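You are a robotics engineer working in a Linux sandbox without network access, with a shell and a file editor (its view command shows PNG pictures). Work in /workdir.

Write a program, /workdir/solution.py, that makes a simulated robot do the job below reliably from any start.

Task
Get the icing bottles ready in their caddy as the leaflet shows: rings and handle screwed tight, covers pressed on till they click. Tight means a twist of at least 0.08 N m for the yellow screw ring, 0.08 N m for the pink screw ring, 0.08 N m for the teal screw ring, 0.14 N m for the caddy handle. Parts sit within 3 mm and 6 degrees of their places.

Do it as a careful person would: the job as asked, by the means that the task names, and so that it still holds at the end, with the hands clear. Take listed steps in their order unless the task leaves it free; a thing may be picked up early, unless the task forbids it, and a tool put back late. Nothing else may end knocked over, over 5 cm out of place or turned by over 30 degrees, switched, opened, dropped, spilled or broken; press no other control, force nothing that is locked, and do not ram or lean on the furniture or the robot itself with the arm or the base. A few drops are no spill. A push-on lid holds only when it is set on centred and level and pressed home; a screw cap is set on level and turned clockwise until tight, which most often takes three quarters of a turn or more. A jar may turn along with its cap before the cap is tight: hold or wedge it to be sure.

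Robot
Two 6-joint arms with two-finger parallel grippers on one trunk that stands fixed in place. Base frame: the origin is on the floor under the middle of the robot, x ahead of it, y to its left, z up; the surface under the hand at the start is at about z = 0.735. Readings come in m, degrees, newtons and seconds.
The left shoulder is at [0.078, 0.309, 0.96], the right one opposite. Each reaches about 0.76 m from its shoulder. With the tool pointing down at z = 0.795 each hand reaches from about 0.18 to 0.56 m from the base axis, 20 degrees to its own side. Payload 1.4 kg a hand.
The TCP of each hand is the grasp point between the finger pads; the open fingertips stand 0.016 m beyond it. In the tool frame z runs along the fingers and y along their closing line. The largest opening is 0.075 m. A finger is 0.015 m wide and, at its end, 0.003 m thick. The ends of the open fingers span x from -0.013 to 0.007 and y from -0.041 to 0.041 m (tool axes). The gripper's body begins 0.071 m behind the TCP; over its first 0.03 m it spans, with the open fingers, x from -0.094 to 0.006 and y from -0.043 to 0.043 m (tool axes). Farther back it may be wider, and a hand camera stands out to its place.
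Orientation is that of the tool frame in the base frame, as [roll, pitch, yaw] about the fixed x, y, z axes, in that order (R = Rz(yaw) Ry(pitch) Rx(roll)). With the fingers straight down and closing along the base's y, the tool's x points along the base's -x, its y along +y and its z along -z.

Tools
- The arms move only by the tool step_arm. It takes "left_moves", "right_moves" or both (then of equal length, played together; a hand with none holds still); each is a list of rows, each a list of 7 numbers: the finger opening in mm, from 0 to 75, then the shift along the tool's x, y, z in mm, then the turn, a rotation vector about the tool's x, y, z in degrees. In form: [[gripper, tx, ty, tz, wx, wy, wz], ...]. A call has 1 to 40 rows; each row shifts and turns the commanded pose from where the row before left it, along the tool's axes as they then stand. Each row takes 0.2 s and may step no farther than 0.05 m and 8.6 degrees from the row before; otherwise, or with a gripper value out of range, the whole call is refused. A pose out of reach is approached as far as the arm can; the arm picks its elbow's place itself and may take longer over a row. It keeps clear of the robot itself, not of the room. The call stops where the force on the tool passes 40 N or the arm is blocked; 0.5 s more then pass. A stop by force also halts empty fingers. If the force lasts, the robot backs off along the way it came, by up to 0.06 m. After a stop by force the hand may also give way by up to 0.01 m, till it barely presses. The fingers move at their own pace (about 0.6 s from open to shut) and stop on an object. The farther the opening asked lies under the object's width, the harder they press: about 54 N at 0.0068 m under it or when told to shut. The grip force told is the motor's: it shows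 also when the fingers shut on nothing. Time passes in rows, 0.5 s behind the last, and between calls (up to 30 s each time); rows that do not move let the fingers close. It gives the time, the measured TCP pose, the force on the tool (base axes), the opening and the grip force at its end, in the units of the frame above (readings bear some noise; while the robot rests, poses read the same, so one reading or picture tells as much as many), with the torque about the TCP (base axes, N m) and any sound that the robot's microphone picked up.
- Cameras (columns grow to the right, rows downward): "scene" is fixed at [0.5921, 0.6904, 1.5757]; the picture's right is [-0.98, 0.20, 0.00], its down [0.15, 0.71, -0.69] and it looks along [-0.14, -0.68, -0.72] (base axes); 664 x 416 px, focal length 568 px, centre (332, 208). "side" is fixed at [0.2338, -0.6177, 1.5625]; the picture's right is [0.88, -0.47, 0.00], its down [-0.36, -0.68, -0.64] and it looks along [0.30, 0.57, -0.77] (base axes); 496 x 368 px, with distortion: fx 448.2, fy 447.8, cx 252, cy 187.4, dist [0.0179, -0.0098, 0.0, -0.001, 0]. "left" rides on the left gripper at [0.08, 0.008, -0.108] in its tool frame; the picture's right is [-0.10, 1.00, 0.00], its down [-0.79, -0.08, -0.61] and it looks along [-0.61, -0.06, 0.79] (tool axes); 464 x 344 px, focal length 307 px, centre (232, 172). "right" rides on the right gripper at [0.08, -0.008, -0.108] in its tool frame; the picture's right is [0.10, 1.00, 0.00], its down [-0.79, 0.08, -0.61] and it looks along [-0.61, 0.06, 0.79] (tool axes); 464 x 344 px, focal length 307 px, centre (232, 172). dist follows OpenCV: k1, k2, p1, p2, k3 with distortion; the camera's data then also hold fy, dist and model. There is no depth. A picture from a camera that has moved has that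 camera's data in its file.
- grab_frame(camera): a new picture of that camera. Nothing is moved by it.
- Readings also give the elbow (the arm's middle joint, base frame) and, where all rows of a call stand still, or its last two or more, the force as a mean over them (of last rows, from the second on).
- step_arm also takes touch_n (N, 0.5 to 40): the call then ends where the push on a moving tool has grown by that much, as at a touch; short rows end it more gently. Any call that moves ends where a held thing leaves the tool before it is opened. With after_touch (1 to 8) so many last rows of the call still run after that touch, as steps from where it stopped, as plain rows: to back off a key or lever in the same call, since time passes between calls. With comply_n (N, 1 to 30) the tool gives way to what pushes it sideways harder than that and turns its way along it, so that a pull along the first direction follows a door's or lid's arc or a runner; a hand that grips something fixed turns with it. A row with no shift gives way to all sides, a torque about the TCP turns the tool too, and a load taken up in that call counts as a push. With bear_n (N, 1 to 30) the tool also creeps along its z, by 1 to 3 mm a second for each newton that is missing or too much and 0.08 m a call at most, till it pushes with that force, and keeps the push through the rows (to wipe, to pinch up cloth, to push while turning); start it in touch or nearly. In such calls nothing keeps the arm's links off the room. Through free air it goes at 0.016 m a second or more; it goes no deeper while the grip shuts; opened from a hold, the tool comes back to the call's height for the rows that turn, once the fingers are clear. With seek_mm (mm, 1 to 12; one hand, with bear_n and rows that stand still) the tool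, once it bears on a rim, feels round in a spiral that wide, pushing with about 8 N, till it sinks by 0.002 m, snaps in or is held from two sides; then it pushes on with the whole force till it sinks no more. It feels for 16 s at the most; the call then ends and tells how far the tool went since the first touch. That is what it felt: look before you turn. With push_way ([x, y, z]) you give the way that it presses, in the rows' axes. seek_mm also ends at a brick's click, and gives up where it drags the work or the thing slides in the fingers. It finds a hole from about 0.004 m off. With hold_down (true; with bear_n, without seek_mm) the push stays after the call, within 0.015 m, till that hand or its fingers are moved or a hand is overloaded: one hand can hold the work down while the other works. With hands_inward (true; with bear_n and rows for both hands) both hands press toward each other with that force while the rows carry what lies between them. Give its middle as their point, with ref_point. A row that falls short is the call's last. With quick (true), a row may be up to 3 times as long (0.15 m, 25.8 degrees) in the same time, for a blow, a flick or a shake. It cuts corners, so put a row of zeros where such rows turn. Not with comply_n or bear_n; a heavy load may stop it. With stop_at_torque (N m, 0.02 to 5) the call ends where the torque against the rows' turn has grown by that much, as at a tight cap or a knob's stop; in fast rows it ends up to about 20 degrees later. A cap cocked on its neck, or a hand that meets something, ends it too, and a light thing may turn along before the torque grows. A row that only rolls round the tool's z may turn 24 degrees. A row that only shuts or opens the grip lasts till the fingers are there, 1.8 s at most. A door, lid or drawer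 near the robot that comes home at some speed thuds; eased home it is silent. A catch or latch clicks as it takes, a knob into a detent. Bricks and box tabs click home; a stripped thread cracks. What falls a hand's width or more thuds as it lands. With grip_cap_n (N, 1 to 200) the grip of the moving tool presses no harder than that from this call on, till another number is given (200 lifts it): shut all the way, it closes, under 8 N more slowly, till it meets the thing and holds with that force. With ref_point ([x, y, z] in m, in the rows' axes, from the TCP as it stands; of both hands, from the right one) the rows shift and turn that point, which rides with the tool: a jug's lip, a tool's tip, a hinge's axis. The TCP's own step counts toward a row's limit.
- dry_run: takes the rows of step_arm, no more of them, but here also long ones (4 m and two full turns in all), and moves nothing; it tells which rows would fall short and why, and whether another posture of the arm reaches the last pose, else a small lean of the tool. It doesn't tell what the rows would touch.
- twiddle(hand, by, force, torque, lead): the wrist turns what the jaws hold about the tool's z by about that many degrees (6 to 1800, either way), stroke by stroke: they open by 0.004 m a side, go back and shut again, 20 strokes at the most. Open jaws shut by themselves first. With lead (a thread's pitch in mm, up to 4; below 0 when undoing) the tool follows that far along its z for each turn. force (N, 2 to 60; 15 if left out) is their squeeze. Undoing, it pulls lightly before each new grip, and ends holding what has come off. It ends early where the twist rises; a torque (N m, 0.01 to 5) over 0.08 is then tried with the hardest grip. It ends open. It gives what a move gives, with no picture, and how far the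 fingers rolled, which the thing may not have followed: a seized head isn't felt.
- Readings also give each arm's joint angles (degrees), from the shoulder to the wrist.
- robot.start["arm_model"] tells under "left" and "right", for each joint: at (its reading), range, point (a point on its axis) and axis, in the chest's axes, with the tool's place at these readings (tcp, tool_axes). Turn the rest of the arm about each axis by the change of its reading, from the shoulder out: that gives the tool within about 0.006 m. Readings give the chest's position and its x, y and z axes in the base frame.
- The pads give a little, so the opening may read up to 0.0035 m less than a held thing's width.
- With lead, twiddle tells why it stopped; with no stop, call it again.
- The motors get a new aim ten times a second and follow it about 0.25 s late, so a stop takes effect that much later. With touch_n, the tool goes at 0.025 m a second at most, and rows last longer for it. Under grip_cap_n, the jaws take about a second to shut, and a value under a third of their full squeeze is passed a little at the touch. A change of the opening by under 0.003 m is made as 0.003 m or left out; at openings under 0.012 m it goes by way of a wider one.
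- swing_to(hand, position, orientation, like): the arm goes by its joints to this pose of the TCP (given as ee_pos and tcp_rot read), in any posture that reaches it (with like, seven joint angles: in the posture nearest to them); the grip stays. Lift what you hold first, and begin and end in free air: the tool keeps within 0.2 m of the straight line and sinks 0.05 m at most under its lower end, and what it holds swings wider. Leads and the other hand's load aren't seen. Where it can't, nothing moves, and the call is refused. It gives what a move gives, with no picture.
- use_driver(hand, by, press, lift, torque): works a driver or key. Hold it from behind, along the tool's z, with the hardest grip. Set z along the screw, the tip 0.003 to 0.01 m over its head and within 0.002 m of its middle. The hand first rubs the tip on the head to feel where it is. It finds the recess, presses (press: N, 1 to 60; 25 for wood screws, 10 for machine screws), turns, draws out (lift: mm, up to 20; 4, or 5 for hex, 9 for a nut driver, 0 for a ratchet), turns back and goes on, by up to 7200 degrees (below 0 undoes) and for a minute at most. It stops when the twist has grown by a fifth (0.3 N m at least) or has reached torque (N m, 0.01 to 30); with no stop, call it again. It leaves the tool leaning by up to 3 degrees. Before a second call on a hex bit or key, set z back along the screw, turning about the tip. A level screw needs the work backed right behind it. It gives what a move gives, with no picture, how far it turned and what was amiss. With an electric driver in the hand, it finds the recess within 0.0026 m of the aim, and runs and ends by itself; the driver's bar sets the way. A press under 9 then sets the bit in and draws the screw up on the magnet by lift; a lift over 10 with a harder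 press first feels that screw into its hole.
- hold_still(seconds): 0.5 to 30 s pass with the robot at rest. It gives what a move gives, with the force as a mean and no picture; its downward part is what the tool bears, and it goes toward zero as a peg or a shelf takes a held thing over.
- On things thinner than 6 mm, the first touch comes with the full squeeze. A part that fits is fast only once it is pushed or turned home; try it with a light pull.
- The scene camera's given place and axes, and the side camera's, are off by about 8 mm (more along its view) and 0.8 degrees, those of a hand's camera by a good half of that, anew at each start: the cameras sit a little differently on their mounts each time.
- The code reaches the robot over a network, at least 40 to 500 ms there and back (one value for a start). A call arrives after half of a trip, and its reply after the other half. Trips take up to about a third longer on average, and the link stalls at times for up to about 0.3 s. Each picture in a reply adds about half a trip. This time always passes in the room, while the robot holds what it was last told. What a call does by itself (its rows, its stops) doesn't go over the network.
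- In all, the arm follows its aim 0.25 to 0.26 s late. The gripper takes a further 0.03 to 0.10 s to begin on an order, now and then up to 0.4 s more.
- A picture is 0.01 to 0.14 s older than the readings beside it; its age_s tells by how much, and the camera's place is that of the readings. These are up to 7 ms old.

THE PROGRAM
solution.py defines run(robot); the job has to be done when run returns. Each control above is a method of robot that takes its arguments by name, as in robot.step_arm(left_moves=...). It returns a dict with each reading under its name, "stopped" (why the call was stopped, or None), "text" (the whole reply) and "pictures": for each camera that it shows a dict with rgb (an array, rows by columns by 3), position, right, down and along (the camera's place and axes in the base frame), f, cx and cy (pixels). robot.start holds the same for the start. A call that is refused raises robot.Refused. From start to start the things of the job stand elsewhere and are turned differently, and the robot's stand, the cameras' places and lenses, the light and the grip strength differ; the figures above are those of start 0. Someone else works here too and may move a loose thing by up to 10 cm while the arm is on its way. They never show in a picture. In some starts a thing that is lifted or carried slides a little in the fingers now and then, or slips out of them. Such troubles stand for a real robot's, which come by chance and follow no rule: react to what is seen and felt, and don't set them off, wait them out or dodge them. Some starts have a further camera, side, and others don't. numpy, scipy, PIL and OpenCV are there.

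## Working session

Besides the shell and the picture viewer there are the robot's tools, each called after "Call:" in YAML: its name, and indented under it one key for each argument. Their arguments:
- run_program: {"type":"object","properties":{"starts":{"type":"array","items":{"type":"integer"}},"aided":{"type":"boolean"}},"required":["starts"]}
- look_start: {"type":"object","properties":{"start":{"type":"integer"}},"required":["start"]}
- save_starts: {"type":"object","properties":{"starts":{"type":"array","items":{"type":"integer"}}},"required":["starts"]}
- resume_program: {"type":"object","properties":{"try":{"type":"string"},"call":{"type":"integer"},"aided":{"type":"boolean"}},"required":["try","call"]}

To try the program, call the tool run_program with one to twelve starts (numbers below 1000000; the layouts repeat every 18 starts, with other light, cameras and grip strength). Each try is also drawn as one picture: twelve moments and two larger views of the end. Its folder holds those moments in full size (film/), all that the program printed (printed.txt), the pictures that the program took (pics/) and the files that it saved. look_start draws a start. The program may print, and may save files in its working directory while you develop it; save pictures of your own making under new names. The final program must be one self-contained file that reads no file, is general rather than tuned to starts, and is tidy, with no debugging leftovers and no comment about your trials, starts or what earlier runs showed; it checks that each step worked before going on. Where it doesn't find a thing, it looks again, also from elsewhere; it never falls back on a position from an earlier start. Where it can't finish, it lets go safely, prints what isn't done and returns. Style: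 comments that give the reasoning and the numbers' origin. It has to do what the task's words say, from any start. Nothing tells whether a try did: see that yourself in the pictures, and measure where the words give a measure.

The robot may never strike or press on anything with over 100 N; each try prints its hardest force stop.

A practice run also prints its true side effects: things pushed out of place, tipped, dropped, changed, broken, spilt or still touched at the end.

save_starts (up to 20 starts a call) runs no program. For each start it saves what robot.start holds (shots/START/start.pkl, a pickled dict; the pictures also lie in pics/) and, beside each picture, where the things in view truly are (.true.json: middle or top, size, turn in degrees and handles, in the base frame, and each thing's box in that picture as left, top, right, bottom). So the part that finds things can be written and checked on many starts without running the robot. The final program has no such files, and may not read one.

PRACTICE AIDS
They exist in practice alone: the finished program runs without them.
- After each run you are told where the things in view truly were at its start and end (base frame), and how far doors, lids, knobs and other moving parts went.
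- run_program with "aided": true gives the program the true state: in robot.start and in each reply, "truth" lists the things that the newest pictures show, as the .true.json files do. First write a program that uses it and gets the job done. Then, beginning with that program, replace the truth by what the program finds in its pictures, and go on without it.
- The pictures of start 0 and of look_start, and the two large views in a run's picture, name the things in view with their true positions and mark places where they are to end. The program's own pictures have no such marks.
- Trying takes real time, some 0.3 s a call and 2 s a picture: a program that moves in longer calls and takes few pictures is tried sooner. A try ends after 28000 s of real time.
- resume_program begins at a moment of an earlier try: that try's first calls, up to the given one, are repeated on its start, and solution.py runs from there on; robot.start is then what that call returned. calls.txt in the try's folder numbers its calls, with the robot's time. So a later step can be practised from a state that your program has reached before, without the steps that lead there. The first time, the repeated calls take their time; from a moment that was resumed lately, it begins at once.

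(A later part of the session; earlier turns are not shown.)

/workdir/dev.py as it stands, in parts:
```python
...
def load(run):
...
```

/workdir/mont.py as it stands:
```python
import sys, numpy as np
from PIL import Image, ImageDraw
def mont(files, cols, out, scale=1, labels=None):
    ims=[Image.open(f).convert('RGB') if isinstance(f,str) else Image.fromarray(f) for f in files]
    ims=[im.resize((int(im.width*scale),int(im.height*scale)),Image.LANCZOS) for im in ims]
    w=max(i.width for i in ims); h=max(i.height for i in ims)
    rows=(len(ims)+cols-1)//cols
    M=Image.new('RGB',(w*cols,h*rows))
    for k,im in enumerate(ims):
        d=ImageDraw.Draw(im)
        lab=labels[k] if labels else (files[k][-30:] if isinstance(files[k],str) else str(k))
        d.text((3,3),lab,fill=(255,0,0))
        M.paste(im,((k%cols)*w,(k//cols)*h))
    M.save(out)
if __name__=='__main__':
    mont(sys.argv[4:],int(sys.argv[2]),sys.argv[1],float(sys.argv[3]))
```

Call:
run_program:
  starts: [0,3,5,8,10,13]
  aided: true

```text
start 0: the program ran to its end; ended at 1025 s after 551 calls; force stops 0; side effects: none; picture: runs/013_start0/film.png
truly, at the start (base frame, m): bottle caddy middle [0.49, 0.035, 0.756], turned -90.0 degrees; yellow icing bottle middle [0.538, 0.289, 0.786], turned -37.0 degrees; piping nozzle middle [0.662, -0.21, 0.752], turned 56.0 degrees; pink icing bottle middle [0.642, 0.082, 0.786], turned 37.0 degrees; piping nozzle middle [0.633, 0.207, 0.752], turned 69.0 degrees; teal icing bottle middle [0.454, 0.198, 0.786], turned 18.0 degrees; piping nozzle middle [0.712, -0.297, 0.752], turned 48.0 degrees; nozzle brush middle [0.391, 0.295, 0.796], turned -90.0 degrees; yellow screw ring middle [0.597, -0.165, 0.743], turned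 -16.0 degrees; nozzle cover middle [0.351, -0.11, 0.746], turned 19.0 degrees; pink screw ring middle [0.394, -0.316, 0.743], turned -30.0 degrees; nozzle cover middle [0.421, -0.244, 0.746], turned 32.0 degrees; teal screw ring middle [0.433, -0.163, 0.743], turned -159.0 degrees; nozzle cover middle [0.485, -0.286, 0.746], turned 154.0 degrees; caddy handle middle [0.307, 0.151, 0.746], turned -128.0 degrees; white guide ring middle [0.385, -0.42, 0.743], turned -90.0 degrees
truly, at the end (base frame, m): bottle caddy middle [0.49, 0.035, 0.756], turned -90.0 degrees; yellow icing bottle middle [0.464, 0.081, 0.794], turned 0.0 degrees; piping nozzle middle [0.549, -0.051, 0.804], turned 178.0 degrees; pink icing bottle middle [0.545, 0.011, 0.788], turned -176.0 degrees; piping nozzle middle [0.464, -0.01, 0.854], turned 81.0 degrees; teal icing bottle middle [0.464, -0.01, 0.794], turned -90.0 degrees; piping nozzle middle [0.464, 0.081, 0.854], turned 77.0 degrees; nozzle brush middle [0.391, 0.295, 0.796], turned -90.0 degrees; yellow screw ring middle [0.597, -0.165, 0.743], turned -16.0 degrees; nozzle cover middle [0.351, -0.11, 0.746], turned 19.0 degrees; pink screw ring middle [0.548, -0.037, 0.802], turned 7.0 degrees; nozzle cover middle [0.421, -0.244, 0.746], turned 32.0 degrees; teal screw ring middle [0.433, -0.163, 0.743], turned -159.0 degrees; nozzle cover middle [0.485, -0.286, 0.746], turned 154.0 degrees; caddy handle middle [0.307, 0.151, 0.746], turned -128.0 degrees; white guide ring middle [0.385, -0.42, 0.743], turned -90.0 degrees
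Trouble('the pink ring was not found again')

start 3: the program ran to its end; ended at 908 s after 421 calls; force stops 0; side effects: none; picture: runs/013_start3/film.png
truly, at the start (base frame, m): bottle caddy middle [0.427, 0.005, 0.756], turned -85.0 degrees; yellow icing bottle middle [0.338, 0.195, 0.786], turned -12.0 degrees; piping nozzle middle [0.494, 0.18, 0.752], turned 108.0 degrees; pink icing bottle middle [0.271, 0.083, 0.786], turned 63.0 degrees; piping nozzle middle [0.519, -0.311, 0.752], turned 51.0 degrees; teal icing bottle middle [0.418, 0.198, 0.786], turned 119.0 degrees; piping nozzle middle [0.564, 0.107, 0.752], turned -172.0 degrees; nozzle brush middle [0.341, 0.295, 0.796], turned -90.0 degrees; yellow screw ring middle [0.496, -0.147, 0.743], turned 180.0 degrees; nozzle cover middle [0.608, -0.079, 0.746], turned -95.0 degrees; pink screw ring middle [0.307, -0.264, 0.743], turned -118.0 degrees; nozzle cover middle [0.413, -0.181, 0.746], turned 24.0 degrees; teal screw ring middle [0.283, -0.072, 0.743], turned -73.0 degrees; nozzle cover middle [0.361, -0.177, 0.746], turned -4.0 degrees; caddy handle middle [0.604, 0.203, 0.747], turned 119.0 degrees; white guide ring middle [0.335, -0.42, 0.743], turned -90.0 degrees
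truly, at the end (base frame, m): bottle caddy middle [0.427, 0.006, 0.756], turned -85.0 degrees; yellow icing bottle middle [0.397, 0.048, 0.794], turned 5.0 degrees; piping nozzle middle [0.629, -0.004, 0.745], turned 73.0 degrees; pink icing bottle middle [0.566, 0.007, 0.771], turned -4.0 degrees; piping nozzle middle [0.406, -0.042, 0.854], turned -92.0 degrees; teal icing bottle middle [0.406, -0.042, 0.794], turned 5.0 degrees; piping nozzle middle [0.397, 0.048, 0.854], turned 164.0 degrees; nozzle brush middle [0.341, 0.295, 0.796], turned -90.0 degrees; yellow screw ring middle [0.496, -0.147, 0.743], turned 180.0 degrees; nozzle cover middle [0.608, -0.079, 0.746], turned -95.0 degrees; pink screw ring middle [0.612, -0.001, 0.753], turned -8.0 degrees; nozzle cover middle [0.413, -0.181, 0.746], turned 24.0 degrees; teal screw ring middle [0.283, -0.072, 0.743], turned -73.0 degrees; nozzle cover middle [0.361, -0.177, 0.746], turned -4.0 degrees; caddy handle middle [0.604, 0.203, 0.747], turned 119.0 degrees; pink pearl ring middle [0.49, -0.48, 0.743], turned -90.0 degrees
Trouble('the pink ring was not found again')

start 5: the program ran to its end; ended at 1261 s after 679 calls; force stops 0; side effects: none; picture: runs/013_start5/film.png
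truly, at the start (base frame, m): bottle caddy middle [0.522, 0.12, 0.756], turned -84.0 degrees; yellow icing bottle middle [0.654, 0.314, 0.786], turned -9.0 degrees; piping nozzle middle [0.636, -0.086, 0.752], turned 26.0 degrees; pink icing bottle middle [0.336, 0.26, 0.786], turned 33.0 degrees; piping nozzle middle [0.311, 0.13, 0.752], turned 30.0 degrees; teal icing bottle middle [0.514, 0.27, 0.786], turned -67.0 degrees; piping nozzle middle [0.564, -0.202, 0.752], turned -117.0 degrees; nozzle brush middle [0.391, 0.345, 0.796], turned -90.0 degrees; yellow screw ring middle [0.662, -0.144, 0.743], turned -33.0 degrees; nozzle cover middle [0.339, -0.036, 0.746], turned -154.0 degrees; pink screw ring middle [0.317, -0.166, 0.743], turned 16.0 degrees; nozzle cover middle [0.475, -0.219, 0.746], turned -30.0 degrees; teal screw ring middle [0.514, -0.146, 0.743], turned -83.0 degrees; nozzle cover middle [0.491, -0.064, 0.746], turned 122.0 degrees; caddy handle middle [0.661, 0.128, 0.747], turned -92.0 degrees; white guide ring middle [0.385, -0.37, 0.743], turned -90.0 degrees
truly, at the end (base frame, m): bottle caddy middle [0.522, 0.12, 0.756], turned -84.0 degrees; yellow icing bottle middle [0.491, 0.163, 0.794], turned 6.0 degrees; piping nozzle middle [0.501, 0.073, 0.854], turned 61.0 degrees; pink icing bottle middle [0.386, 0.03, 0.757], turned 98.0 degrees; piping nozzle middle [0.472, 0.131, 0.773], turned -95.0 degrees; teal icing bottle middle [0.501, 0.074, 0.794], turned 6.0 degrees; piping nozzle middle [0.492, 0.163, 0.854], turned -80.0 degrees; nozzle brush middle [0.391, 0.345, 0.796], turned -90.0 degrees; yellow screw ring middle [0.662, -0.144, 0.743], turned -33.0 degrees; nozzle cover middle [0.339, -0.036, 0.746], turned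 -154.0 degrees; pink screw ring middle [0.579, 0.131, 0.76], turned -150.0 degrees; nozzle cover middle [0.475, -0.219, 0.746], turned -30.0 degrees; teal screw ring middle [0.514, -0.146, 0.743], turned -83.0 degrees; nozzle cover middle [0.491, -0.064, 0.746], turned 122.0 degrees; caddy handle middle [0.661, 0.128, 0.747], turned -92.0 degrees; icing bottle leaflet middle [0.812, 0.123, 0.868], turned -94.0 degrees
Lost('the pink ring is not where it was')

start 8: the program ran to its end; ended at 992 s after 481 calls; force stops 0; side effects: none; picture: runs/013_start8/film.png
truly, at the start (base frame, m): bottle caddy middle [0.52, 0.086, 0.756], turned -91.0 degrees; yellow icing bottle middle [0.536, 0.276, 0.786], turned -72.0 degrees; piping nozzle middle [0.412, 0.253, 0.752], turned -171.0 degrees; pink icing bottle middle [0.326, 0.216, 0.786], turned 110.0 degrees; piping nozzle middle [0.387, -0.124, 0.752], turned 176.0 degrees; teal icing bottle middle [0.661, 0.338, 0.786], turned 47.0 degrees; piping nozzle middle [0.318, -0.296, 0.752], turned 8.0 degrees; nozzle brush middle [0.391, 0.345, 0.796], turned -90.0 degrees; yellow screw ring middle [0.604, -0.122, 0.743], turned -177.0 degrees; nozzle cover middle [0.406, -0.194, 0.746], turned -141.0 degrees; pink screw ring middle [0.655, 0.167, 0.743], turned -148.0 degrees; nozzle cover middle [0.426, -0.073, 0.746], turned 173.0 degrees; teal screw ring middle [0.371, -0.069, 0.743], turned -70.0 degrees; nozzle cover middle [0.573, -0.184, 0.746], turned -65.0 degrees; caddy handle middle [0.342, 0.104, 0.747], turned 32.0 degrees; white guide ring middle [0.385, -0.37, 0.743], turned -90.0 degrees
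truly, at the end (base frame, m): bottle caddy middle [0.52, 0.086, 0.756], turned -91.0 degrees; yellow icing bottle middle [0.495, 0.131, 0.794], turned -91.0 degrees; piping nozzle middle [0.493, 0.042, 0.854], turned 58.0 degrees; pink icing bottle middle [0.613, 0.086, 0.787], turned -89.0 degrees; piping nozzle middle [0.495, 0.131, 0.854], turned -128.0 degrees; teal icing bottle middle [0.493, 0.042, 0.794], turned 89.0 degrees; piping nozzle middle [0.68, 0.087, 0.784], turned 98.0 degrees; nozzle brush middle [0.391, 0.345, 0.796], turned -90.0 degrees; yellow screw ring middle [0.604, -0.122, 0.743], turned -177.0 degrees; nozzle cover middle [0.406, -0.194, 0.746], turned -141.0 degrees; pink screw ring middle [0.662, 0.086, 0.787], turned -89.0 degrees; nozzle cover middle [0.426, -0.073, 0.746], turned 173.0 degrees; teal screw ring middle [0.371, -0.069, 0.743], turned -70.0 degrees; nozzle cover middle [0.573, -0.184, 0.746], turned -65.0 degrees; caddy handle middle [0.342, 0.104, 0.747], turned 32.0 degrees; icing bottle leaflet middle [0.809, 0.143, 0.868], turned -88.0 degrees
Trouble('the pink ring was not found again')

start 10: the program ran to its end; ended at 439 s after 226 calls; force stops 0; side effects: piping nozzle2 is still touched; picture: runs/013_start10/film.png
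truly, at the start (base frame, m): bottle caddy middle [0.51, 0.048, 0.756], turned -88.0 degrees; yellow icing bottle middle [0.622, 0.25, 0.786], turned -45.0 degrees; piping nozzle middle [0.554, 0.204, 0.752], turned 67.0 degrees; pink icing bottle middle [0.414, 0.227, 0.786], turned -96.0 degrees; piping nozzle middle [0.436, -0.232, 0.752], turned 71.0 degrees; teal icing bottle middle [0.298, 0.228, 0.786], turned 175.0 degrees; piping nozzle middle [0.495, -0.197, 0.752], turned 117.0 degrees; nozzle brush middle [0.391, 0.295, 0.796], turned -90.0 degrees; yellow screw ring middle [0.588, -0.171, 0.743], turned 158.0 degrees; nozzle cover middle [0.439, -0.153, 0.746], turned -60.0 degrees; pink screw ring middle [0.646, -0.023, 0.743], turned 114.0 degrees; nozzle cover middle [0.535, -0.086, 0.746], turned 4.0 degrees; teal screw ring middle [0.319, 0.144, 0.743], turned 45.0 degrees; nozzle cover middle [0.558, -0.325, 0.746], turned 18.0 degrees; caddy handle middle [0.329, 0.023, 0.747], turned 80.0 degrees; white guide ring middle [0.385, -0.42, 0.743], turned -90.0 degrees
truly, at the end (base frame, m): bottle caddy middle [0.51, 0.048, 0.756], turned -88.0 degrees; yellow icing bottle middle [0.483, 0.092, 0.794], turned -88.0 degrees; piping nozzle middle [0.554, 0.204, 0.752], turned 67.0 degrees; pink icing bottle middle [0.562, 0.05, 0.794], turned 92.0 degrees; piping nozzle middle [0.436, -0.232, 0.752], turned 71.0 degrees; teal icing bottle middle [0.486, 0.002, 0.794], turned -88.0 degrees; piping nozzle middle [0.494, -0.203, 1.026], turned 115.0 degrees; nozzle brush middle [0.391, 0.295, 0.796], turned -90.0 degrees; yellow screw ring middle [0.588, -0.171, 0.743], turned 158.0 degrees; nozzle cover middle [0.439, -0.153, 0.746], turned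 -60.0 degrees; pink screw ring middle [0.646, -0.023, 0.743], turned 114.0 degrees; nozzle cover middle [0.535, -0.086, 0.746], turned 4.0 degrees; teal screw ring middle [0.319, 0.144, 0.743], turned 45.0 degrees; nozzle cover middle [0.558, -0.325, 0.746], turned 18.0 degrees; caddy handle middle [0.329, 0.023, 0.747], turned 80.0 degrees; black spacer middle [0.5, -0.4, 0.743], turned -90.0 degrees
Trouble('gave up')

start 13: the program ran to its end; ended at 834 s after 453 calls; force stops 0; side effects: none; picture: runs/013_start13/film.png
truly, at the start (base frame, m): bottle caddy middle [0.493, 0.149, 0.756], turned -85.0 degrees; yellow icing bottle middle [0.356, 0.292, 0.786], turned 11.0 degrees; piping nozzle middle [0.328, 0.094, 0.752], turned 116.0 degrees; pink icing bottle middle [0.319, 0.193, 0.786], turned 111.0 degrees; piping nozzle middle [0.359, -0.011, 0.752], turned 169.0 degrees; teal icing bottle middle [0.322, 0.45, 0.786], turned -26.0 degrees; piping nozzle middle [0.636, 0.193, 0.752], turned 47.0 degrees; nozzle brush middle [0.391, 0.395, 0.796], turned -90.0 degrees; yellow screw ring middle [0.51, -0.247, 0.743], turned 89.0 degrees; nozzle cover middle [0.46, -0.051, 0.746], turned -99.0 degrees; pink screw ring middle [0.527, -0.15, 0.743], turned -3.0 degrees; nozzle cover middle [0.46, -0.102, 0.746], turned 147.0 degrees; teal screw ring middle [0.606, -0.115, 0.743], turned 8.0 degrees; nozzle cover middle [0.365, -0.175, 0.746], turned -14.0 degrees; caddy handle middle [0.65, 0.314, 0.747], turned 7.0 degrees; white guide ring middle [0.385, -0.32, 0.743], turned -90.0 degrees
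truly, at the end (base frame, m): bottle caddy middle [0.493, 0.149, 0.756], turned -85.0 degrees; yellow icing bottle middle [0.463, 0.192, 0.794], turned -175.0 degrees; piping nozzle middle [0.471, 0.103, 0.854], turned 102.0 degrees; pink icing bottle middle [0.525, 0.13, 0.787], turned -107.0 degrees; piping nozzle middle [0.464, 0.148, 0.786], turned 87.0 degrees; teal icing bottle middle [0.471, 0.103, 0.794], turned 5.0 degrees; piping nozzle middle [0.463, 0.192, 0.854], turned 111.0 degrees; nozzle brush middle [0.391, 0.395, 0.796], turned -90.0 degrees; yellow screw ring middle [0.51, -0.247, 0.743], turned 89.0 degrees; nozzle cover middle [0.46, -0.051, 0.746], turned -99.0 degrees; pink screw ring middle [0.478, 0.144, 0.787], turned -107.0 degrees; nozzle cover middle [0.46, -0.102, 0.746], turned 147.0 degrees; teal screw ring middle [0.606, -0.115, 0.743], turned 8.0 degrees; nozzle cover middle [0.365, -0.175, 0.746], turned -14.0 degrees; caddy handle middle [0.65, 0.314, 0.747], turned 7.0 degrees; white guide ring middle [0.385, -0.32, 0.743], turned -90.0 degrees
Trouble('the pink ring was not found again')
```

```bash
cd /workdir; sed -n '/== step 6/,$p' runs/013_start3/say.txt | cut -c1-220 | head -60; grep -h 'TROUBLE\|NO ENTRY' runs/013_*/say.txt | cut -c1-200
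```

```text
== step 6 t 691 call 327
pick pink ring right lean 20 cost 0.9 rest None
   fit@329 rin 0.47(161) fix [-0.2  0.4 -0.0] | err [ 0.7  0.6 -0.1] y-118 t0 foot 0
   fit@331 rin 0.42(165) fix [-0.2  0.5 -0.2] | err [ 0.9  0.8 -0.1] y-118 t0 foot 0
  at [-1.1  0.0  0.4] [-1.3  0.5  0.8]
  grip width 32.5 of 32.4 force 16.5
   fit@336 rin 0.46(135) fix [-0.2  0.5 -0.2] | err [-0.2  2.2 -0.8] y-118 t0 foot 48
  in hand [-1.0  0.1  1.6 -0.2 -0.6  0.1] width 32.5 [-0.1 -1.4 -0.3]
  watch d 0.30 angle 99 elev 10 free 16 cost 4.5
   fit@344 rin 0.63(35)/0.42(139) cad 0.62(35)/0.63(23) bot 0.45(81)/0.48(86) noz 0.47(52)/0.36(92) fix [0.2 0.4 0.1] [-0.1 -0.5 -0.6] | err [-1.4  1.2 -0.5] y-172 t1 foot 147
  over [ 1.0 -2.2 12.2 -1.1 -0.1 -1.2] grip [ 0.6  0.0 -1.2 -0.2  0.4  0.1]
   fit@347 rin 0.60(35)/0.43(139) cad 0.65(37)/0.46(25) bot 0.45(81)/0.44(98) noz 0.47(49)/0.34(83) fix [ 0.2  0.3 -0.0] [-0.0 -0.5 -0.8] | err [-1.1  0.3 -0.8] y-171 t1 foot 139
  over [-0.0 -2.5  3.9 -0.9 -0.1  0.1] grip [-0.1  0.0  0.2 -0.2  0.2  0.1]
  on cone [ 0.2  0.5 19.5  0.0 -0.0  0.0] [0.9 0.1 1.0]
  entered [-0.8  1.2 11.6  0.2  0.0  0.0] [0.7 0.2 4.6] [-1.7  1.0 -0.7] y-171 t0 foot 100
  NO ENTRY
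   fit@352 rin 0.45(37)/0.28(137) cad 0.56(34)/0.58(20) bot 0.08(81)/0.17(96) noz 0.04(46)/0.03(87) fix [0.2 0.3 0.2] [ 0.2 -0.8 -0.6] | err [-1.5  1.0 -0.8] y-171 t1 foot 136
  over [ 0.8  0.4  1.1 -2.3  0.2  2.1] grip [-0.1 -0.1  0.4 -0.1  0.3  0.0]
   fit@355 rin 0.47(36)/0.28(138) cad 0.65(34)/0.47(29) bot 0.05(82)/0.16(98) noz 0.07(43)/0.04(77) fix [ 0.1  0.1 -0.2] [ 0.1 -0.9 -0.6] | err [-0.7 -0.2 -0.7] y-173 t0 foot 133
  over [ 1.5 -3.7 -1.6 -1.2  0.2 -0.3] grip [ 0.2 -0.1 -0.3  0.0  0.1 -0.0]
   fit@358 rin 0.37(37)/0.28(139) cad 0.50(34)/0.45(29) bot 0.03(81)/0.14(98) noz 0.04(46)/0.05(78) fix [ 0.1  0.0 -0.2] [-0.0 -1.4 -0.5] | err [-0.0 -1.1 -0.7] y-172 t1 foot 136
  over [ 1.5 -4.9  1.3 -1.3 -0.1  0.5] grip [ 0.1  0.0 -0.1  0.0  0.2 -0.0]
   fit@361 rin 0.46(35)/0.24(139) cad 0.55(34)/0.32(20) bot 0.23(81)/0.18(91) noz 0.07(55)/0.02(93) fix [ 0.1  0.2 -0.3] [-0.1 -1.4 -0.9] | err [-0.6 -0.9 -1.2] y-173 t1 foot 142
  over [ 0.5 -0.3  7.8  0.3  0.4 -0.7] grip [-0.2 -0.1  0.1  0.0 -0.4 -0.0]
  on cone [ 0.2 16.0 30.7  3.5 -0.0 -0.5] [3.4 2.1 3.7]
  entered [-0.2 28.9 25.5  6.7 -0.0  0.2] [3.6 1.3 5.2] [-1.3  0.9 -2.7] y-175 t18 foot 110
  NO ENTRY
   fit@366 rin 0.13(32)/0.14(145) cad 0.48(34)/0.43(5) bot 0.07(83)/0.00(43) noz 0.06(53)/0.02(132) fix [ 0.1  0.1 -0.2] [ 0.5 -1.9 -0.9] | err [0.8 1.4 1.4] y-175 t18 foot 134
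TROUBLE the pink ring is not where it was [None, None] [0.8 1.4 1.4] y-175 t18 foot 134
  find pink ring [('0.01', 2, array([734.9, -57.7, 751.2]))]
  find pink ring [('0.09', 2, array([539.2,  38.8, 751.2])), ('0.01', 2, array([768.8, -41.2, 751.3])), ('0.01', 2, array([716.9, -62.8, 751.2]))]
  find pink ring [('0.09', 1, array([ 484.2, -472.9,  743.0])), ('0.09', 2, array([539.2,  38.8, 751.2])), ('0.01', 2, array([768.8, -41.2, 751.3]))]
Traceback (most recent call last):
  File "solution.py", line 1892, in main
    plan=fetch(room,seat); arm=plan.arm; seated=insert(room,seat,plan); break
                                                ~~~~~~^^^^^^^^^^^^^^^^
  File "solution.py", line 1752, in insert
    hover(room, arm, seat, entry)
    ~~~~~^^^^^^^^^^^^^^^^^^^^^^^^
  File "solution.py", line 1700, in hover
    raise Lost(thing)
<run_path>.Lost: the pink ring is not where it was

During handling of the above exception, another exception occurred:

Traceback (most recent call last):
  File "solution.py", line 1914, in run
    try: main(Spy(robot))
         ~~~~^^^^^^^^^^^^
  File "solution.py", line 1900, in main
    if isinstance(e,Lost): find_again(room,e.part)
                           ~~~~~~~~~~^^^^^^^^^^^^^
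  File "solution.py", line 1562, in find_again
    raise Trouble(f"the {part.name} was not found again")
<run_path>.Trouble: the pink ring was not found again

TROUBLE the pink bottle is not where it was [None, None] [-0.4  1.1 -0.3] y36 t0 foot 0
TROUBLE the nozzle is not where it was ['stopped in row 8 (left hand): the held thing left the tool; the commanded pose is now the measured one', None] [-10.4   3.1  49.1] y76 t0 foot 0
  NO ENTRY
  NO ENTRY
  NO ENTRY
TROUBLE the caddy is not where it was [None, None] [ 1.4  2.9 -4.6] y-27 t1 foot 135
  NO ENTRY
  NO ENTRY
TROUBLE the caddy is not where it was [None, None] [0.6 2.9 0.2] y-36 t1 foot 135
TROUBLE the pink ring is not where it was [None, None] [-0.0 -0.8 -5.9] y3 t18 foot 130
TROUBLE no way was found to take the nozzle to its place [None, None] [-3.1 -1.8 -0.2] y115 t1 foot 47
TROUBLE no way was found to take the nozzle to its place [None, None] [-3.0 -2.1 -0.0] y115 t2 foot 103
TROUBLE no way was found to take the nozzle to its place [None, None] [-3.7 -1.0 -0.2] y115 t2 foot 159
TROUBLE no way was found to take the nozzle to its place [None, None] [-4.4 -0.6  0.2] y115 t2 foot 216
  NO ENTRY
  NO ENTRY
  NO ENTRY
TROUBLE the caddy is not where it was [None, None] [ 1.7  0.5 -1.5] y3 t0 foot 129
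  NO ENTRY
TROUBLE the caddy is not where it was [None, None] [ 0.4  2.1 -1.8] y-17 t5 foot 124
TROUBLE the pink ring is not where it was [None, None] [-1.9  3.2  3.2] y-23 t33 foot 128
TROUBLE the teal bottle is not where it was [None, None] [ 1.0  1.3 -0.3] y119 t0 foot 0
  NO ENTRY
  NO ENTRY
TROUBLE the pink ring is not where it was [None, None] [0.8 1.4 1.4] y-175 t18 foot 134
TROUBLE the nozzle is not where it was [None, None] [ 32.0 -54.8  -0.1] y35 t0 foot 0
  NO ENTRY
  NO ENTRY
  NO ENTRY
  NO ENTRY
  NO ENTRY
TROUBLE the nozzle did not go in [None, None] [-0.4 -1.1 -0.7] y62 t5 foot 117
  NO ENTRY
  NO ENTRY
  NO ENTRY
  NO ENTRY
  NO ENTRY
  NO ENTRY
TROUBLE the caddy is not where it was [None, None] [-1.8 -0.1 -3.4] y73 t1 foot 138
  NO ENTRY
  NO ENTRY
  NO ENTRY
  NO ENTRY
TROUBLE the caddy is not where it was [None, None] [ 0.8  1.2 -4.0] y72 t1 foot 132
  NO ENTRY
  NO ENTRY
  NO ENTRY
  NO ENTRY
  NO ENTRY
TROUBLE the pink ring did not go in [None, None] [ 1.6  0.8 -3.4] y60 t6 foot 133
TROUBLE the pink bottle is not where it was [None, None] [-0.0  0.4 -0.3] y110 t0 foot 0
TROUBLE the pink bottle is not where it was [None, None] [-0.6  1.1 -0.2] y110 t0 foot 0
TROUBLE the teal bottle is not where it was [None, None] [-0.9 -1.3 -0.2] y47 t0 foot 0
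TROUBLE the teal bottle is not where it was [None, None] [ 0.9 -0.4 -0.1] y47 t0 foot 0
TROUBLE the pink ring is not where it was [None, None] [ 35.3 -43.4  -0.1] y-148 t0 foot 0
  NO ENTRY
  NO ENTRY
TROUBLE the pink ring is not where it was [None, None] [-0.4 -3.6  0.1] y-158 t17 foot 134
```

```bash
cd /workdir; for s in 0 5 8 13; do echo "--- $s"; sed -n '/== step 6/,$p' runs/013_start$s/say.txt | grep 'on cone\|entered\|NO EN\|TROU' | head -6 | cut -c1-200; done; python3 - <<'E'
from dev import *
L=load('013_start3')
for i in range(347,353):
    r=L[i][2]; print(i,L[i][0],{k:v for k,v in r.items() if not any(w in k for w in ('left','right','chest','truth','text','pictures')) and v},[(t['name'][:9],t['centre'],t['foot_top_z'],t['yaw']) for t in r.get('truth',[]) if 'pink' in t['name'] or 'piping' in t['name'] and t['centre'][0]>0.46])
E
ls runs/013_start3/pics | tail -50 | head -30 | tr '\n' ' '
```

```text
--- 0
  on cone [-0.4 -0.5 15.7 -0.4  0.4  0.2] [1.6 1.4 1.1]
  entered [ 2.7  2.3 12.5  0.6 -0.3 -0.4] [0.1 0.7 7.5] [-0.6  0.4 -1.4] y-29 t2 foot 101
  NO ENTRY
  on cone [ 6.4  5.8 31.1  1.5 -1.7  0.2] [-0.1 -0.6  3.4]
  entered [ 7.1  5.9 11.7  1.3 -1.4  0.2] [-0.2  0.6  4.5] [ 2.4 -0.8 -3.2] y-26 t3 foot 101
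  NO ENTRY
--- 5
  on cone [-1.2  2.1 18.1  0.6  0.2  0.1] [1.1 0.1 0.7]
  entered [-0.4  0.1 10.3  0.1 -0.0 -0.2] [-0.5 -1.0  5.9] [-0.0  2.5 -3.7] y71 t0 foot 100
  NO ENTRY
  on cone [-0.2  1.0 19.0  0.2 -0.1 -0.0] [ 0.6 -0.5 -1.0]
  entered [ 0.8 -3.1 11.0 -0.7 -0.3 -0.1] [-1.5  0.0  5.4] [-2.1  1.0 -2.1] y71 t0 foot 100
  NO ENTRY
--- 8
TROUBLE the pink ring is not where it was [None, None] [ 35.3 -43.4  -0.1] y-148 t0 foot 0
  on cone [-0.7  0.7 17.8  0.2  0.2 -0.1] [ 0.6 -1.0  0.2]
  entered [ 0.8 -0.4 11.4 -0.1 -0.3  0.2] [0.5 0.9 4.4] [ 0.3 -1.2 -2.4] y-159 t1 foot 100
  NO ENTRY
  on cone [10.6 -2.2 29.1 -0.3 -2.5 -0.0] [ 1.3 -0.2  2.0]
  entered [23.9 -3.7 22.2 -1.3 -5.9  0.2] [1.1 0.9 2.8] [-1.0 -6.2 -4.7] y-158 t16 foot 108
--- 13
  on cone [-0.6 -0.7 19.8 -0.1  0.1 -0.2] [ 0.5 -0.3  0.4]
  entered [ 2.1 -1.3 11.3 -0.5 -1.2 -0.1] [-1.3 -0.2  3.6] [-0.3  0.1 -2.3] y3 t5 foot 100
  NO ENTRY
  on cone [ 0.1  0.4 19.4 -0.1 -0.3  0.1] [-0.4 -1.3  0.5]
  entered [ 3.0 -1.7 11.3 -0.5 -1.0 -0.2] [-0.6  0.6  2.8] [-0.6  1.2 -1.1] y3 t2 foot 100
  NO ENTRY
347 grab_frame {'cpu': 48.613098404, 'n': 347} [('piping no', [0.478, 0.01, 0.854], [0.837, 0.871], 104.0), ('pink icin', [0.478, 0.01, 0.794], [0.743, 0.845], -174.0), ('pink scre', [0.476, 0.009, 0.882], [0.874, 0.89], -171.0)]
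348 step_arm {'time_s': 740.6, 'cpu': 48.794752764, 'n': 348} [('piping no', [0.478, 0.01, 0.854], [0.837, 0.871], 104.0), ('pink icin', [0.478, 0.01, 0.794], [0.743, 0.845], -174.0), ('pink scre', [0.478, 0.011, 0.851], [0.843, 0.859], -171.0)]
349 step_arm {'time_s': 743.4, 'cpu': 48.804189954, 'n': 349} [('piping no', [0.479, 0.011, 0.854], [0.837, 0.871], 104.0), ('pink icin', [0.479, 0.011, 0.794], [0.743, 0.845], -174.0), ('pink scre', [0.479, 0.011, 0.843], [0.835, 0.851], -171.0)]
350 step_arm {'time_s': 745.8, 'cpu': 48.814053134, 'n': 350} [('piping no', [0.476, 0.008, 0.89], [0.872, 0.907], 103.0), ('pink icin', [0.475, 0.007, 0.83], [0.778, 0.881], -175.0), ('pink scre', [0.476, 0.008, 0.879], [0.871, 0.888], -171.0)]
351 grab_frame {'cpu': 48.822499304, 'n': 351} [('piping no', [0.476, 0.008, 0.89], [0.872, 0.907], 103.0), ('pink icin', [0.475, 0.007, 0.83], [0.778, 0.881], -175.0), ('pink scre', [0.476, 0.008, 0.879], [0.871, 0.888], -171.0)]
352 grab_frame {'cpu': 48.830558793, 'n': 352} [('piping no', [0.476, 0.008, 0.89], [0.873, 0.907], 103.0), ('pink icin', [0.476, 0.007, 0.83], [0.778, 0.881], -175.0), ('pink scre', [0.476, 0.008, 0.879], [0.871, 0.888], -171.0)]
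407_right.json 407_right.png 411_left.json 411_left.png 412_right.json 412_right.png 422_left.json 422_left.png 425_right.json 425_right.png 428_right.json 428_right.png 430_right.json 430_right.png 433_left.json 433_left.png 436_left.json 436_left.png 439_right.json 439_right.png 441_right.json 441_right.png 443_left.json 443_left.png 445_left.json 445_left.png 447_left.json 447_left.png 449_left.json 449_left.png 
```

```bash
cd /workdir; cat mont.py; cat zoom.py | head -20; ls tmp | head -80 | tr '\n' ' '
```

```text
import sys, numpy as np
from PIL import Image, ImageDraw
def mont(files, cols, out, scale=1, labels=None):
    ims=[Image.open(f).convert('RGB') if isinstance(f,str) else Image.fromarray(f) for f in files]
    ims=[im.resize((int(im.width*scale),int(im.height*scale)),Image.LANCZOS) for im in ims]
    w=max(i.width for i in ims); h=max(i.height for i in ims)
    rows=(len(ims)+cols-1)//cols
    M=Image.new('RGB',(w*cols,h*rows))
    for k,im in enumerate(ims):
        d=ImageDraw.Draw(im)
        lab=labels[k] if labels else (files[k][-30:] if isinstance(files[k],str) else str(k))
        d.text((3,3),lab,fill=(255,0,0))
        M.paste(im,((k%cols)*w,(k//cols)*h))
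    M.save(out)
if __name__=='__main__':
    mont(sys.argv[4:],int(sys.argv[2]),sys.argv[1],float(sys.argv[3]))
import pickle,cv2,numpy as np
from mont import mont
def load(run): return pickle.load(open(f'/workdir/runs/{run}/log.pkl','rb'))
def pic(l): return list(l[1]['pictures'].values())[0]
def crop(im,cx,cy,w,h,out=480):
    s=out/w
    M=np.array([[s,0,-(cx-w/2)*s],[0,s,-(cy-h/2)*s]])
    return cv2.warpAffine(np.ascontiguousarray(im),M,(out,int(h*s)),flags=cv2.INTER_CUBIC)
a.png a.txt b.png b.txt c.png cal.pkl ck00_0.pkl ck01_20.pkl ck02_40.pkl ck03_61.pkl ck04_80.pkl ck05_100.pkl ck06_119.pkl colours.pkl fits mounts.pkl o0 o1 p.png rand.pkl recs.pkl recs2.pkl ring_136.pkl s_bot.png s_bru.png s_cov.png s_han.png s_noz.png s_ring.png say.txt seen.pkl seen2.pkl 
```

```bash
cd /workdir; for s in 0 8 13; do grep -B3 -A2 'TROUBLE the .* bottle' runs/013_start$s/say.txt | cut -c1-160; done; echo; grep -B8 -A8 'left the tool' runs/013_start0/say.txt | cut -c1-200; echo; grep -B7 -m1 'no way' runs/013_start10/say.txt | cut -c1-200
```

```text
== step 0 t 188 call 111
pick pink bottle left lean 36 cost 2.3 rest None
   fit@115 bot 0.03(144) fix [-0.1 -0.4 -0.1] | err [-0.4  1.1 -0.3] y36 t0 foot 0
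TROUBLE the pink bottle is not where it was [None, None] [-0.4  1.1 -0.3] y36 t0 foot 0
  find pink bottle [('0.44', 0, array([643.3,  80.3, 785.6])), ('0.09', 1, array([672.7,  98.0, 757.0])), ('0.06', 1, array([671.6,  63.3, 757.0]))]
pick pink bottle left lean 40 cost 2.3 rest None
pick pink bottle left lean 16 cost 1.1 rest None
   fit@108 bot 0.25(253) fix [-0.1  0.2 -0.4] | err [-0.6  0.3 -0.2] y110 t0 foot 0
   fit@110 bot 0.14(318) fix [ 0.2  0.0 -1.3] | err [-0.0  0.4 -0.3] y110 t0 foot 0
TROUBLE the pink bottle is not where it was [None, None] [-0.0  0.4 -0.3] y110 t0 foot 0
  find pink bottle [('0.41', 0, array([324.7, 217.2, 785.9])), ('0.00', 1, array([ 424.0, -360.5,  757.0]))]
pick pink bottle left lean 16 cost 1.1 rest None
   fit@127 bot 0.25(253) fix [ 0.2 -0.1 -0.2] | err [-0.6  1.0 -0.2] y110 t0 foot 0
   fit@129 bot 0.15(319) fix [ 0.4 -0.2 -1.0] | err [-0.6  1.1 -0.2] y110 t0 foot 0
TROUBLE the pink bottle is not where it was [None, None] [-0.6  1.1 -0.2] y110 t0 foot 0
  find pink bottle [('0.41', 0, array([325.0, 216.9, 785.8])), ('0.03', 1, array([ 512.3, -396.2,  757.0]))]
pick pink bottle left lean 16 cost 1.1 rest None
--
== step 2 t 402 call 203
pick teal bottle left lean 56 cost 5.4 rest None
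   fit@207 bot 0.13(98) fix [-1.8 -0.2 -0.5] | err [-0.9 -1.3 -0.2] y47 t0 foot 0
TROUBLE the teal bottle is not where it was [None, None] [-0.9 -1.3 -0.2] y47 t0 foot 0
  find teal bottle [('0.38', 0, array([663.0, 337.1, 786.0])), ('0.08', 1, array([687.6, 314.5, 757.0])), ('0.08', 1, array([700.4, 333.0, 757.0]))]
pick teal bottle left lean 56 cost 5.6 rest None
   fit@226 bot 0.13(100) fix [-0.9  0.1 -0.3] | err [ 0.9 -0.4 -0.1] y47 t0 foot 0
TROUBLE the teal bottle is not where it was [None, None] [ 0.9 -0.4 -0.1] y47 t0 foot 0
  find teal bottle [('0.44', 0, array([663.5, 337.0, 786.0])), ('0.08', 1, array([700.7, 335.2, 757.0])), ('0.07', 1, array([695.2, 316.7, 757.0]))]
pick teal bottle left lean 56 cost 5.8 rest None

   fit@285 noz 0.38(54)/0.29(140) cad 0.48(142)/0.46(4) bot 0.51(83)/0.22(41) fix [-0.1 -0.8  0.2] [-2.6  0.5 -0.0] | err [-0.2  0.3 -0.3] y77 t0 foot 102
  final [ 0.4  0.2  1.1 -1.0 -0.4 -0.0]
== step 5 t 528 call 285
pick nozzle left lean 32 cost 1.5 rest None
   fit@289 noz 0.34(132) fix [-0.4 -0.1 -0.0] | err [-1.9 -0.5 -0.1] y69 t0 foot 0
   fit@291 noz 0.45(135) fix [-0.7 -0.1 -0.4] | err [-1.9 -0.6 -0.1] y69 t0 foot 0
  at [ 1.2 -0.8  2.1] [-1.2  0.9  0.4]
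  grip width 17.8 of 17.9 force 13.8
TROUBLE the nozzle is not where it was ['stopped in row 8 (left hand): the held thing left the tool; the commanded pose is now the measured one', None] [-10.4   3.1  49.1] y76 t0 foot 0
  find nozzle [('0.43', 0, array([640.4, 204.4, 751.9])), ('0.33', 1, array([ 419.7, -173.2,  743.2])), ('0.32', 1, array([374.8, 296.1, 743.2]))]
pick nozzle left lean 36 cost 1.8 rest None
   fit@312 noz 0.34(128) fix [-0.6  0.0 -0.1] | err [-1.3  0.3 -0.1] y76 t0 foot 0
   fit@314 noz 0.48(137) fix [-0.8  0.2 -0.3] | err [-1.5 -0.2 -0.2] y76 t0 foot 0
  at [ 1.1 -0.6  1.7] [-1.2  1.0  0.4]
  grip width 17.3 of 17.9 force 11.9
   fit@320 noz 0.52(89) fix [-0.8  0.2 -0.3] | err [-1.4 -0.1  0.2] y72 t0 foot 47
  in hand [ 0.6  0.0 -0.4  0.0  0.2  0.0] width 17.3 [-1.0 -0.5 -2.0]

pick nozzle right lean 36 cost 2.0 rest None
   fit@207 noz 0.33(139) fix [-0.0  0.1  0.4] | err [-1.4 -0.4  0.0] y117 t0 foot 0
   fit@209 noz 0.50(141) fix [0.2 0.2 1.2] | err [-2.1 -1.4  0.1] y117 t0 foot 0
  at [ 1.6 -0.5  2.7] [ 0.3 -0.9 -0.4]
  grip width 17.6 of 17.9 force 15.2
   fit@214 noz 0.55(102) fix [0.2 0.2 1.2] | err [-3.1 -1.8 -0.2] y115 t2 foot 47
  in hand [ 0.2 -0.3 -0.2 -0.3 -0.1  0.2] width 17.6 [ 0.8 -0.1 -1.4]
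TROUBLE no way was found to take the nozzle to its place [None, None] [-3.1 -1.8 -0.2] y115 t1 foot 47
```

```bash
cd /workdir; grep -B45 'nozzle did not go' runs/013_start5/say.txt | grep -v ' over' | cut -c1-200;  grep -A3 'dipped' runs/013_start*/say.txt | grep 'dipped\|entered' | cut -d: -f2- | sed 's/.*say.txt-//' | cut -c1-130
```

```text
pick nozzle right lean 36 cost 2.0 rest None
   fit@266 noz 0.20(129) fix [-0.2  0.0 -0.1] | err [-0.9  0.6 -0.0] y26 t0 foot 0
   fit@268 noz 0.32(136) fix [ 0.0 -0.1  0.6] | err [-2.1  0.8  0.0] y26 t0 foot 0
  at [-0.3  0.7  0.3] [-3.7 -0.8 -0.6]
  grip width 17.7 of 17.9 force 14.8
   fit@273 noz 0.42(108) fix [ 0.0 -0.1  0.6] | err [-2.5  0.6 -0.5] y26 t1 foot 47
  in hand [ 0.6 -0.2 -0.2 -0.2  0.6  0.1] width 17.7 [-0.2  0.3 -0.6]
  watch d 0.30 angle 94 elev 16 free 23 cost 3.6
   fit@279 noz 0.23(21)/0.36(108) cad 0.46(68)/0.41(89) bot 0.34(98)/0.33(125) fix [-1.2  0.0 -0.6] [-1.5 -1.4 -0.4] | err [-1.8 -2.6 -0.4] y62 t1 foot 124
   fit@282 noz 0.21(22)/0.38(106) cad 0.47(68)/0.43(91) bot 0.33(91)/0.34(118) fix [-1.0 -0.0 -0.6] [-1.4 -1.6 -0.5] | err [-1.8 -2.3  0.2] y62 t1 foot 114
  dropped True [ 1.2 -0.1 10.1  0.5 -1.4 -0.2] [-0.4 -2.0  1.3]
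  entered [ 5.0  0.4 10.1  0.1 -1.6 -0.0] [-0.7 -1.2  2.2] [-1.4 -2.2  0.2] y63 t0 foot 110
  NO ENTRY
   fit@288 noz 0.17(22)/0.40(107) cad 0.47(69)/0.40(90) bot 0.35(97)/0.33(127) fix [-1.0 -0.4 -0.6] [-1.8 -1.7 -0.5] | err [-2.0 -1.7  0.6] y63 t1 foot 119
   fit@291 noz 0.20(21)/0.43(107) cad 0.48(69)/0.40(101) bot 0.38(90)/0.41(117) fix [-1.0 -0.3 -0.6] [-1.3 -1.5  0.2] | err [-1.8 -2.3  0.2] y63 t1 foot 114
  dropped True [ 0.2  0.1  9.4  0.2 -0.6 -0.1] [-2.5 -1.9  0.3]
  entered [ 4.4  0.2  9.3  0.1 -1.6 -0.2] [-1.7 -2.7  1.4] [-1.7 -2.2 -0.7] y63 t1 foot 110
  NO ENTRY
   fit@297 noz 0.22(23)/0.40(106) cad 0.47(69)/0.42(90) bot 0.36(98)/0.36(123) fix [-1.0 -0.6 -0.8] [-2.1 -1.6 -0.1] | err [-1.5 -1.8 -0.3] y63 t1 foot 124
   fit@300 noz 0.17(21)/0.40(108) cad 0.46(69)/0.38(120) bot 0.35(87)/0.40(104) fix [-1.0 -0.3 -0.7] [-1.8 -1.6  0.6] | err [-1.1 -1.7  0.5] y63 t3 foot 108
   fit@303 noz 0.21(22)/0.39(107) cad 0.49(69)/0.44(92) bot 0.39(99)/0.37(127) fix [-1.1 -0.4 -0.8] [-2.2 -1.2  0.5] | err [-0.4 -1.3 -0.2] y63 t1 foot 120
  dropped True [ 0.8 -0.0  9.8 -0.4  0.4 -0.2] [ 0.7 -0.5  1.3]
  entered [ 5.1  1.5  9.4  0.1 -1.5  0.1] [1.3 0.5 0.8] [-1.7 -0.6 -0.9] y63 t0 foot 110
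  NO ENTRY
   fit@310 noz 0.22(22)/0.37(107) cad 0.50(67)/0.44(90) bot 0.39(95)/0.36(118) fix [-1.1 -0.5 -0.8] [-2.3 -1.5  0.5] | err [-0.8 -0.6 -0.1] y63 t1 foot 116
  dropped True [ 1.2  0.5 10.0  0.1 -0.8 -0.3] [-1.3 -2.0  0.6]
  entered [ 5.7  0.9  9.9  0.1 -1.8  0.1] [-1.1 -0.5  1.8] [-0.9 -1.0 -0.4] y63 t1 foot 110
  NO ENTRY
   fit@315 noz 0.26(21)/0.38(106) cad 0.48(67)/0.43(90) bot 0.38(98)/0.36(123) fix [-1.1 -0.4 -0.7] [-2.3 -1.4  0.8] | err [-1.2 -0.9  0.3] y63 t2 foot 116
   fit@318 noz 0.18(20)/0.41(106) cad 0.48(67)/0.40(115) bot 0.35(90)/0.39(110) fix [-1.1 -0.3 -0.7] [-2.1 -1.4  1.2] | err [-1.0 -0.3  0.2] y62 t3 foot 110
   fit@321 noz 0.23(22)/0.37(105) cad 0.50(68)/0.44(93) bot 0.37(99)/0.37(120) fix [-1.1 -0.3 -0.8] [-2.2 -1.2  1.4] | err [-1.0  0.3 -0.3] y63 t3 foot 116
  dropped True [0.1 0.1 8.6 0.1 0.2 0.2] [-3.1 -2.8  1.3]
  entered [ 5.2  0.8  7.3  0.1 -1.2 -0.0] [1.2 0.5 0.9] [-0.9 -0.5 -1.1] y62 t5 foot 107
  NO ENTRY
TROUBLE the nozzle did not go in [None, None] [-0.4 -1.1 -0.7] y62 t5 foot 117
  dipped [-2.9  0.8 17.2 -0.4  0.2 -0.1] [ 0.6 -0.8 -1.3]
  entered [ 2.2 -0.5  6.6  0.5  0.3 -0.3] [ 0.7 -1.0 -2.4] [-0.9  0.3 -0.5] y90 t0 foot 16
  dipped [-3.1  2.2 16.0  0.2  0.2 -0.1] [-0.3  0.0 -1.3]
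  entered [ 1.3 -0.9  9.6  0.7  0.4 -0.3] [ 1.5 -1.7 -0.5] [ 0.1 -0.5 -0.6] y0 t1 foot 19
  dipped [-1.6  3.8 19.2  0.4 -0.3 -0.0] [ 1.3 -0.6 -0.3]
  entered [ 1.0 -0.9 12.5  0.7  0.5  0.1] [-0.7  0.0 -0.8] [-1.1 -3.5 -0.7] y-90 t1 foot 21
  dipped [ 2.8  3.6 19.6  0.2 -0.1  0.2] [ 1.0  0.1 -1.0]
  entered [-0.5  0.4 13.0  0.8 -0.8 -0.3] [-3.7  0.3 -2.0] [-0.9  0.6 -0.4] y92 t1 foot 22
  dipped [-1.4  0.8 15.9  0.2  0.1  0.1] [ 0.0  0.1 -1.7]
  entered [-0.3 -0.6  9.4  0.5  0.8  0.0] [-0.1  0.6 -0.5] [ 0.8  0.3 -2.0] y-88 t1 foot 19
  dipped [ 2.5  1.9 17.0 -0.3 -0.1 -0.0] [-1.0 -0.8 -1.5]
  entered [-0.2 -1.1 10.3  0.4 -0.6  0.4] [-2.4  1.7 -2.1] [-0.8 -1.1 -1.1] y-88 t1 foot 20
  dipped [ 0.8 -0.7 13.7 -0.1 -0.5  0.1] [1.5 0.1 0.4]
  entered [-0.0 -1.6  8.2  0.6  0.4  0.1] [ 0.8  0.2 -2.0] [ 0.1  1.6 -0.2] y-85 t1 foot 17
  dipped [-2.0  1.0 15.2 -0.1  0.0 -0.2] [-0.4  0.7 -1.0]
  entered [ 1.7 -1.2  6.3  0.7  0.5 -0.2] [ 2.5 -2.2 -2.4] [ 0.9  1.4 -2.1] y5 t1 foot 16
  dipped [-2.3  3.1 16.8  0.2  0.2 -0.3] [-0.1  1.8 -2.0]
  entered [-0.3 -1.5 12.0  0.6  0.9  0.0] [-1.8  0.6 -1.4] [ 1.0  1.1 -1.3] y-175 t1 foot 21
  dipped [ 2.1  1.8 16.2 -0.0 -0.1 -0.1] [-0.5  0.0 -2.4]
  entered [-1.1 -0.6  7.6  0.7 -0.3 -0.2] [ 0.2 -0.9 -2.2] [-0.2  1.6 -0.3] y-175 t1 foot 17
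  dipped [ 2.0  1.1 15.6 -0.0 -0.1  0.0] [-0.6  0.1 -1.1]
  entered [ 0.6 -1.2  9.1  0.4 -0.9  0.1] [-2.2  2.1 -2.0] [-1.8 -0.6 -0.9] y5 t1 foot 18
  dipped [-2.1  2.4 15.5  0.2 -0.2 -0.0] [ 0.9 -0.1 -0.5]
  entered [ 1.4 -1.5  8.5  0.6  0.3 -0.1] [ 1.7 -1.0 -2.3] [-0.9  1.6 -1.3] y5 t1 foot 18
  dipped [-1.1  1.4 14.9  0.1 -0.1  0.2] [-0.6 -1.2 -1.2]
  entered [ 0.7 -0.6 10.9  0.8  0.3  0.4] [-1.4 -0.3 -0.8] [-0.5  0.1 -0.6] y-174 t1 foot 20
  dipped [-2.0  1.8 15.6  0.1  0.1  0.1] [-0.8  0.1 -1.8]
  entered [ 1.1 -0.9 10.6  0.5  0.6  0.0] [ 2.3 -0.3 -2.0] [ 0.4  0.7 -1.9] y6 t1 foot 20
  dipped [-1.1  2.3 16.1  0.1  0.0 -0.3] [ 0.3 -0.3 -0.9]
  entered [ 0.7 -0.9  7.9  0.6  0.5 -0.4] [ 0.8 -0.3 -1.2] [-0.8  0.1 -0.5] y5 t1 foot 16
  dipped [-3.6 -2.1 16.7 -0.1  0.4 -0.1] [-0.5  0.6 -1.8]
  entered [-1.6 -0.8 11.6 -0.8  1.1  0.3] [-1.8  1.5 -0.9] [ 1.9 -0.8 -1.6] y-90 t2 foot 21
  dipped [-0.6 -2.5 18.7 -0.0 -0.3 -0.3] [ 1.5 -0.6 -1.5]
  entered [ 0.5  0.8  8.5 -0.6  0.8 -0.1] [ 1.4 -1.1 -1.9] [ 1.5 -0.6 -0.8] y-91 t1 foot 17
  dipped [ 1.9  1.4 17.2 -0.3 -0.1 -0.3] [ 0.2 -0.4 -0.9]
  entered [-0.9 -0.9  4.8  0.4 -0.5  0.2] [-0.1 -0.4 -2.5] [ 0.8 -0.4 -0.6] y89 t1 foot 13
```

```bash
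cd /workdir; python3 - <<'E'
from dev import *
L=load('013_start5')
for i in range(279,327):
    r=L[i][2]; T=r.get('truth',[]); b=[t for t in T if 'pink ic' in t['name']]; n=[t for t in T if 'piping' in t['name'] and t['centre'][2]>0.8]
    if b and n and L[i][0]=='step_arm' and n[0]['foot_top_z'][0]<0.8465: print(i,(np.array(n[0]['centre'])-b[0]['centre'])*1000,b[0]['tilt'],n[0]['tilt'],b[0]['centre'])
ims=[]
for f in ('0282_0','0282_1'):
    im=np.array(Image.open(f'runs/013_start5/fits/{f}.jpg')); ims.append(im)
mont(ims,2,'tmp/a.png',0.85)
E
```

```text
284 [-71. -50.  68.] 0 1 [0.574, 0.126, 0.794]
285 [-68. -48.  68.] 0 0 [0.574, 0.126, 0.794]
293 [-71. -50.  68.] 0 2 [0.574, 0.126, 0.794]
294 [-68. -48.  68.] 0 1 [0.574, 0.126, 0.794]
298 [-75. -54.  67.] 0 3 [0.574, 0.126, 0.794]
306 [-71. -50.  68.] 0 2 [0.574, 0.126, 0.794]
307 [-68. -48.  68.] 0 0 [0.574, 0.126, 0.794]
311 [-71. -50.  68.] 0 2 [0.574, 0.126, 0.794]
312 [-68. -47.  68.] 0 1 [0.574, 0.126, 0.794]
316 [-73. -54.  69.] 0 3 [0.574, 0.126, 0.794]
323 [-71. -51.  67.] 0 4 [0.574, 0.126, 0.794]
324 [-68. -47.  66.] 0 5 [0.574, 0.126, 0.794]
```

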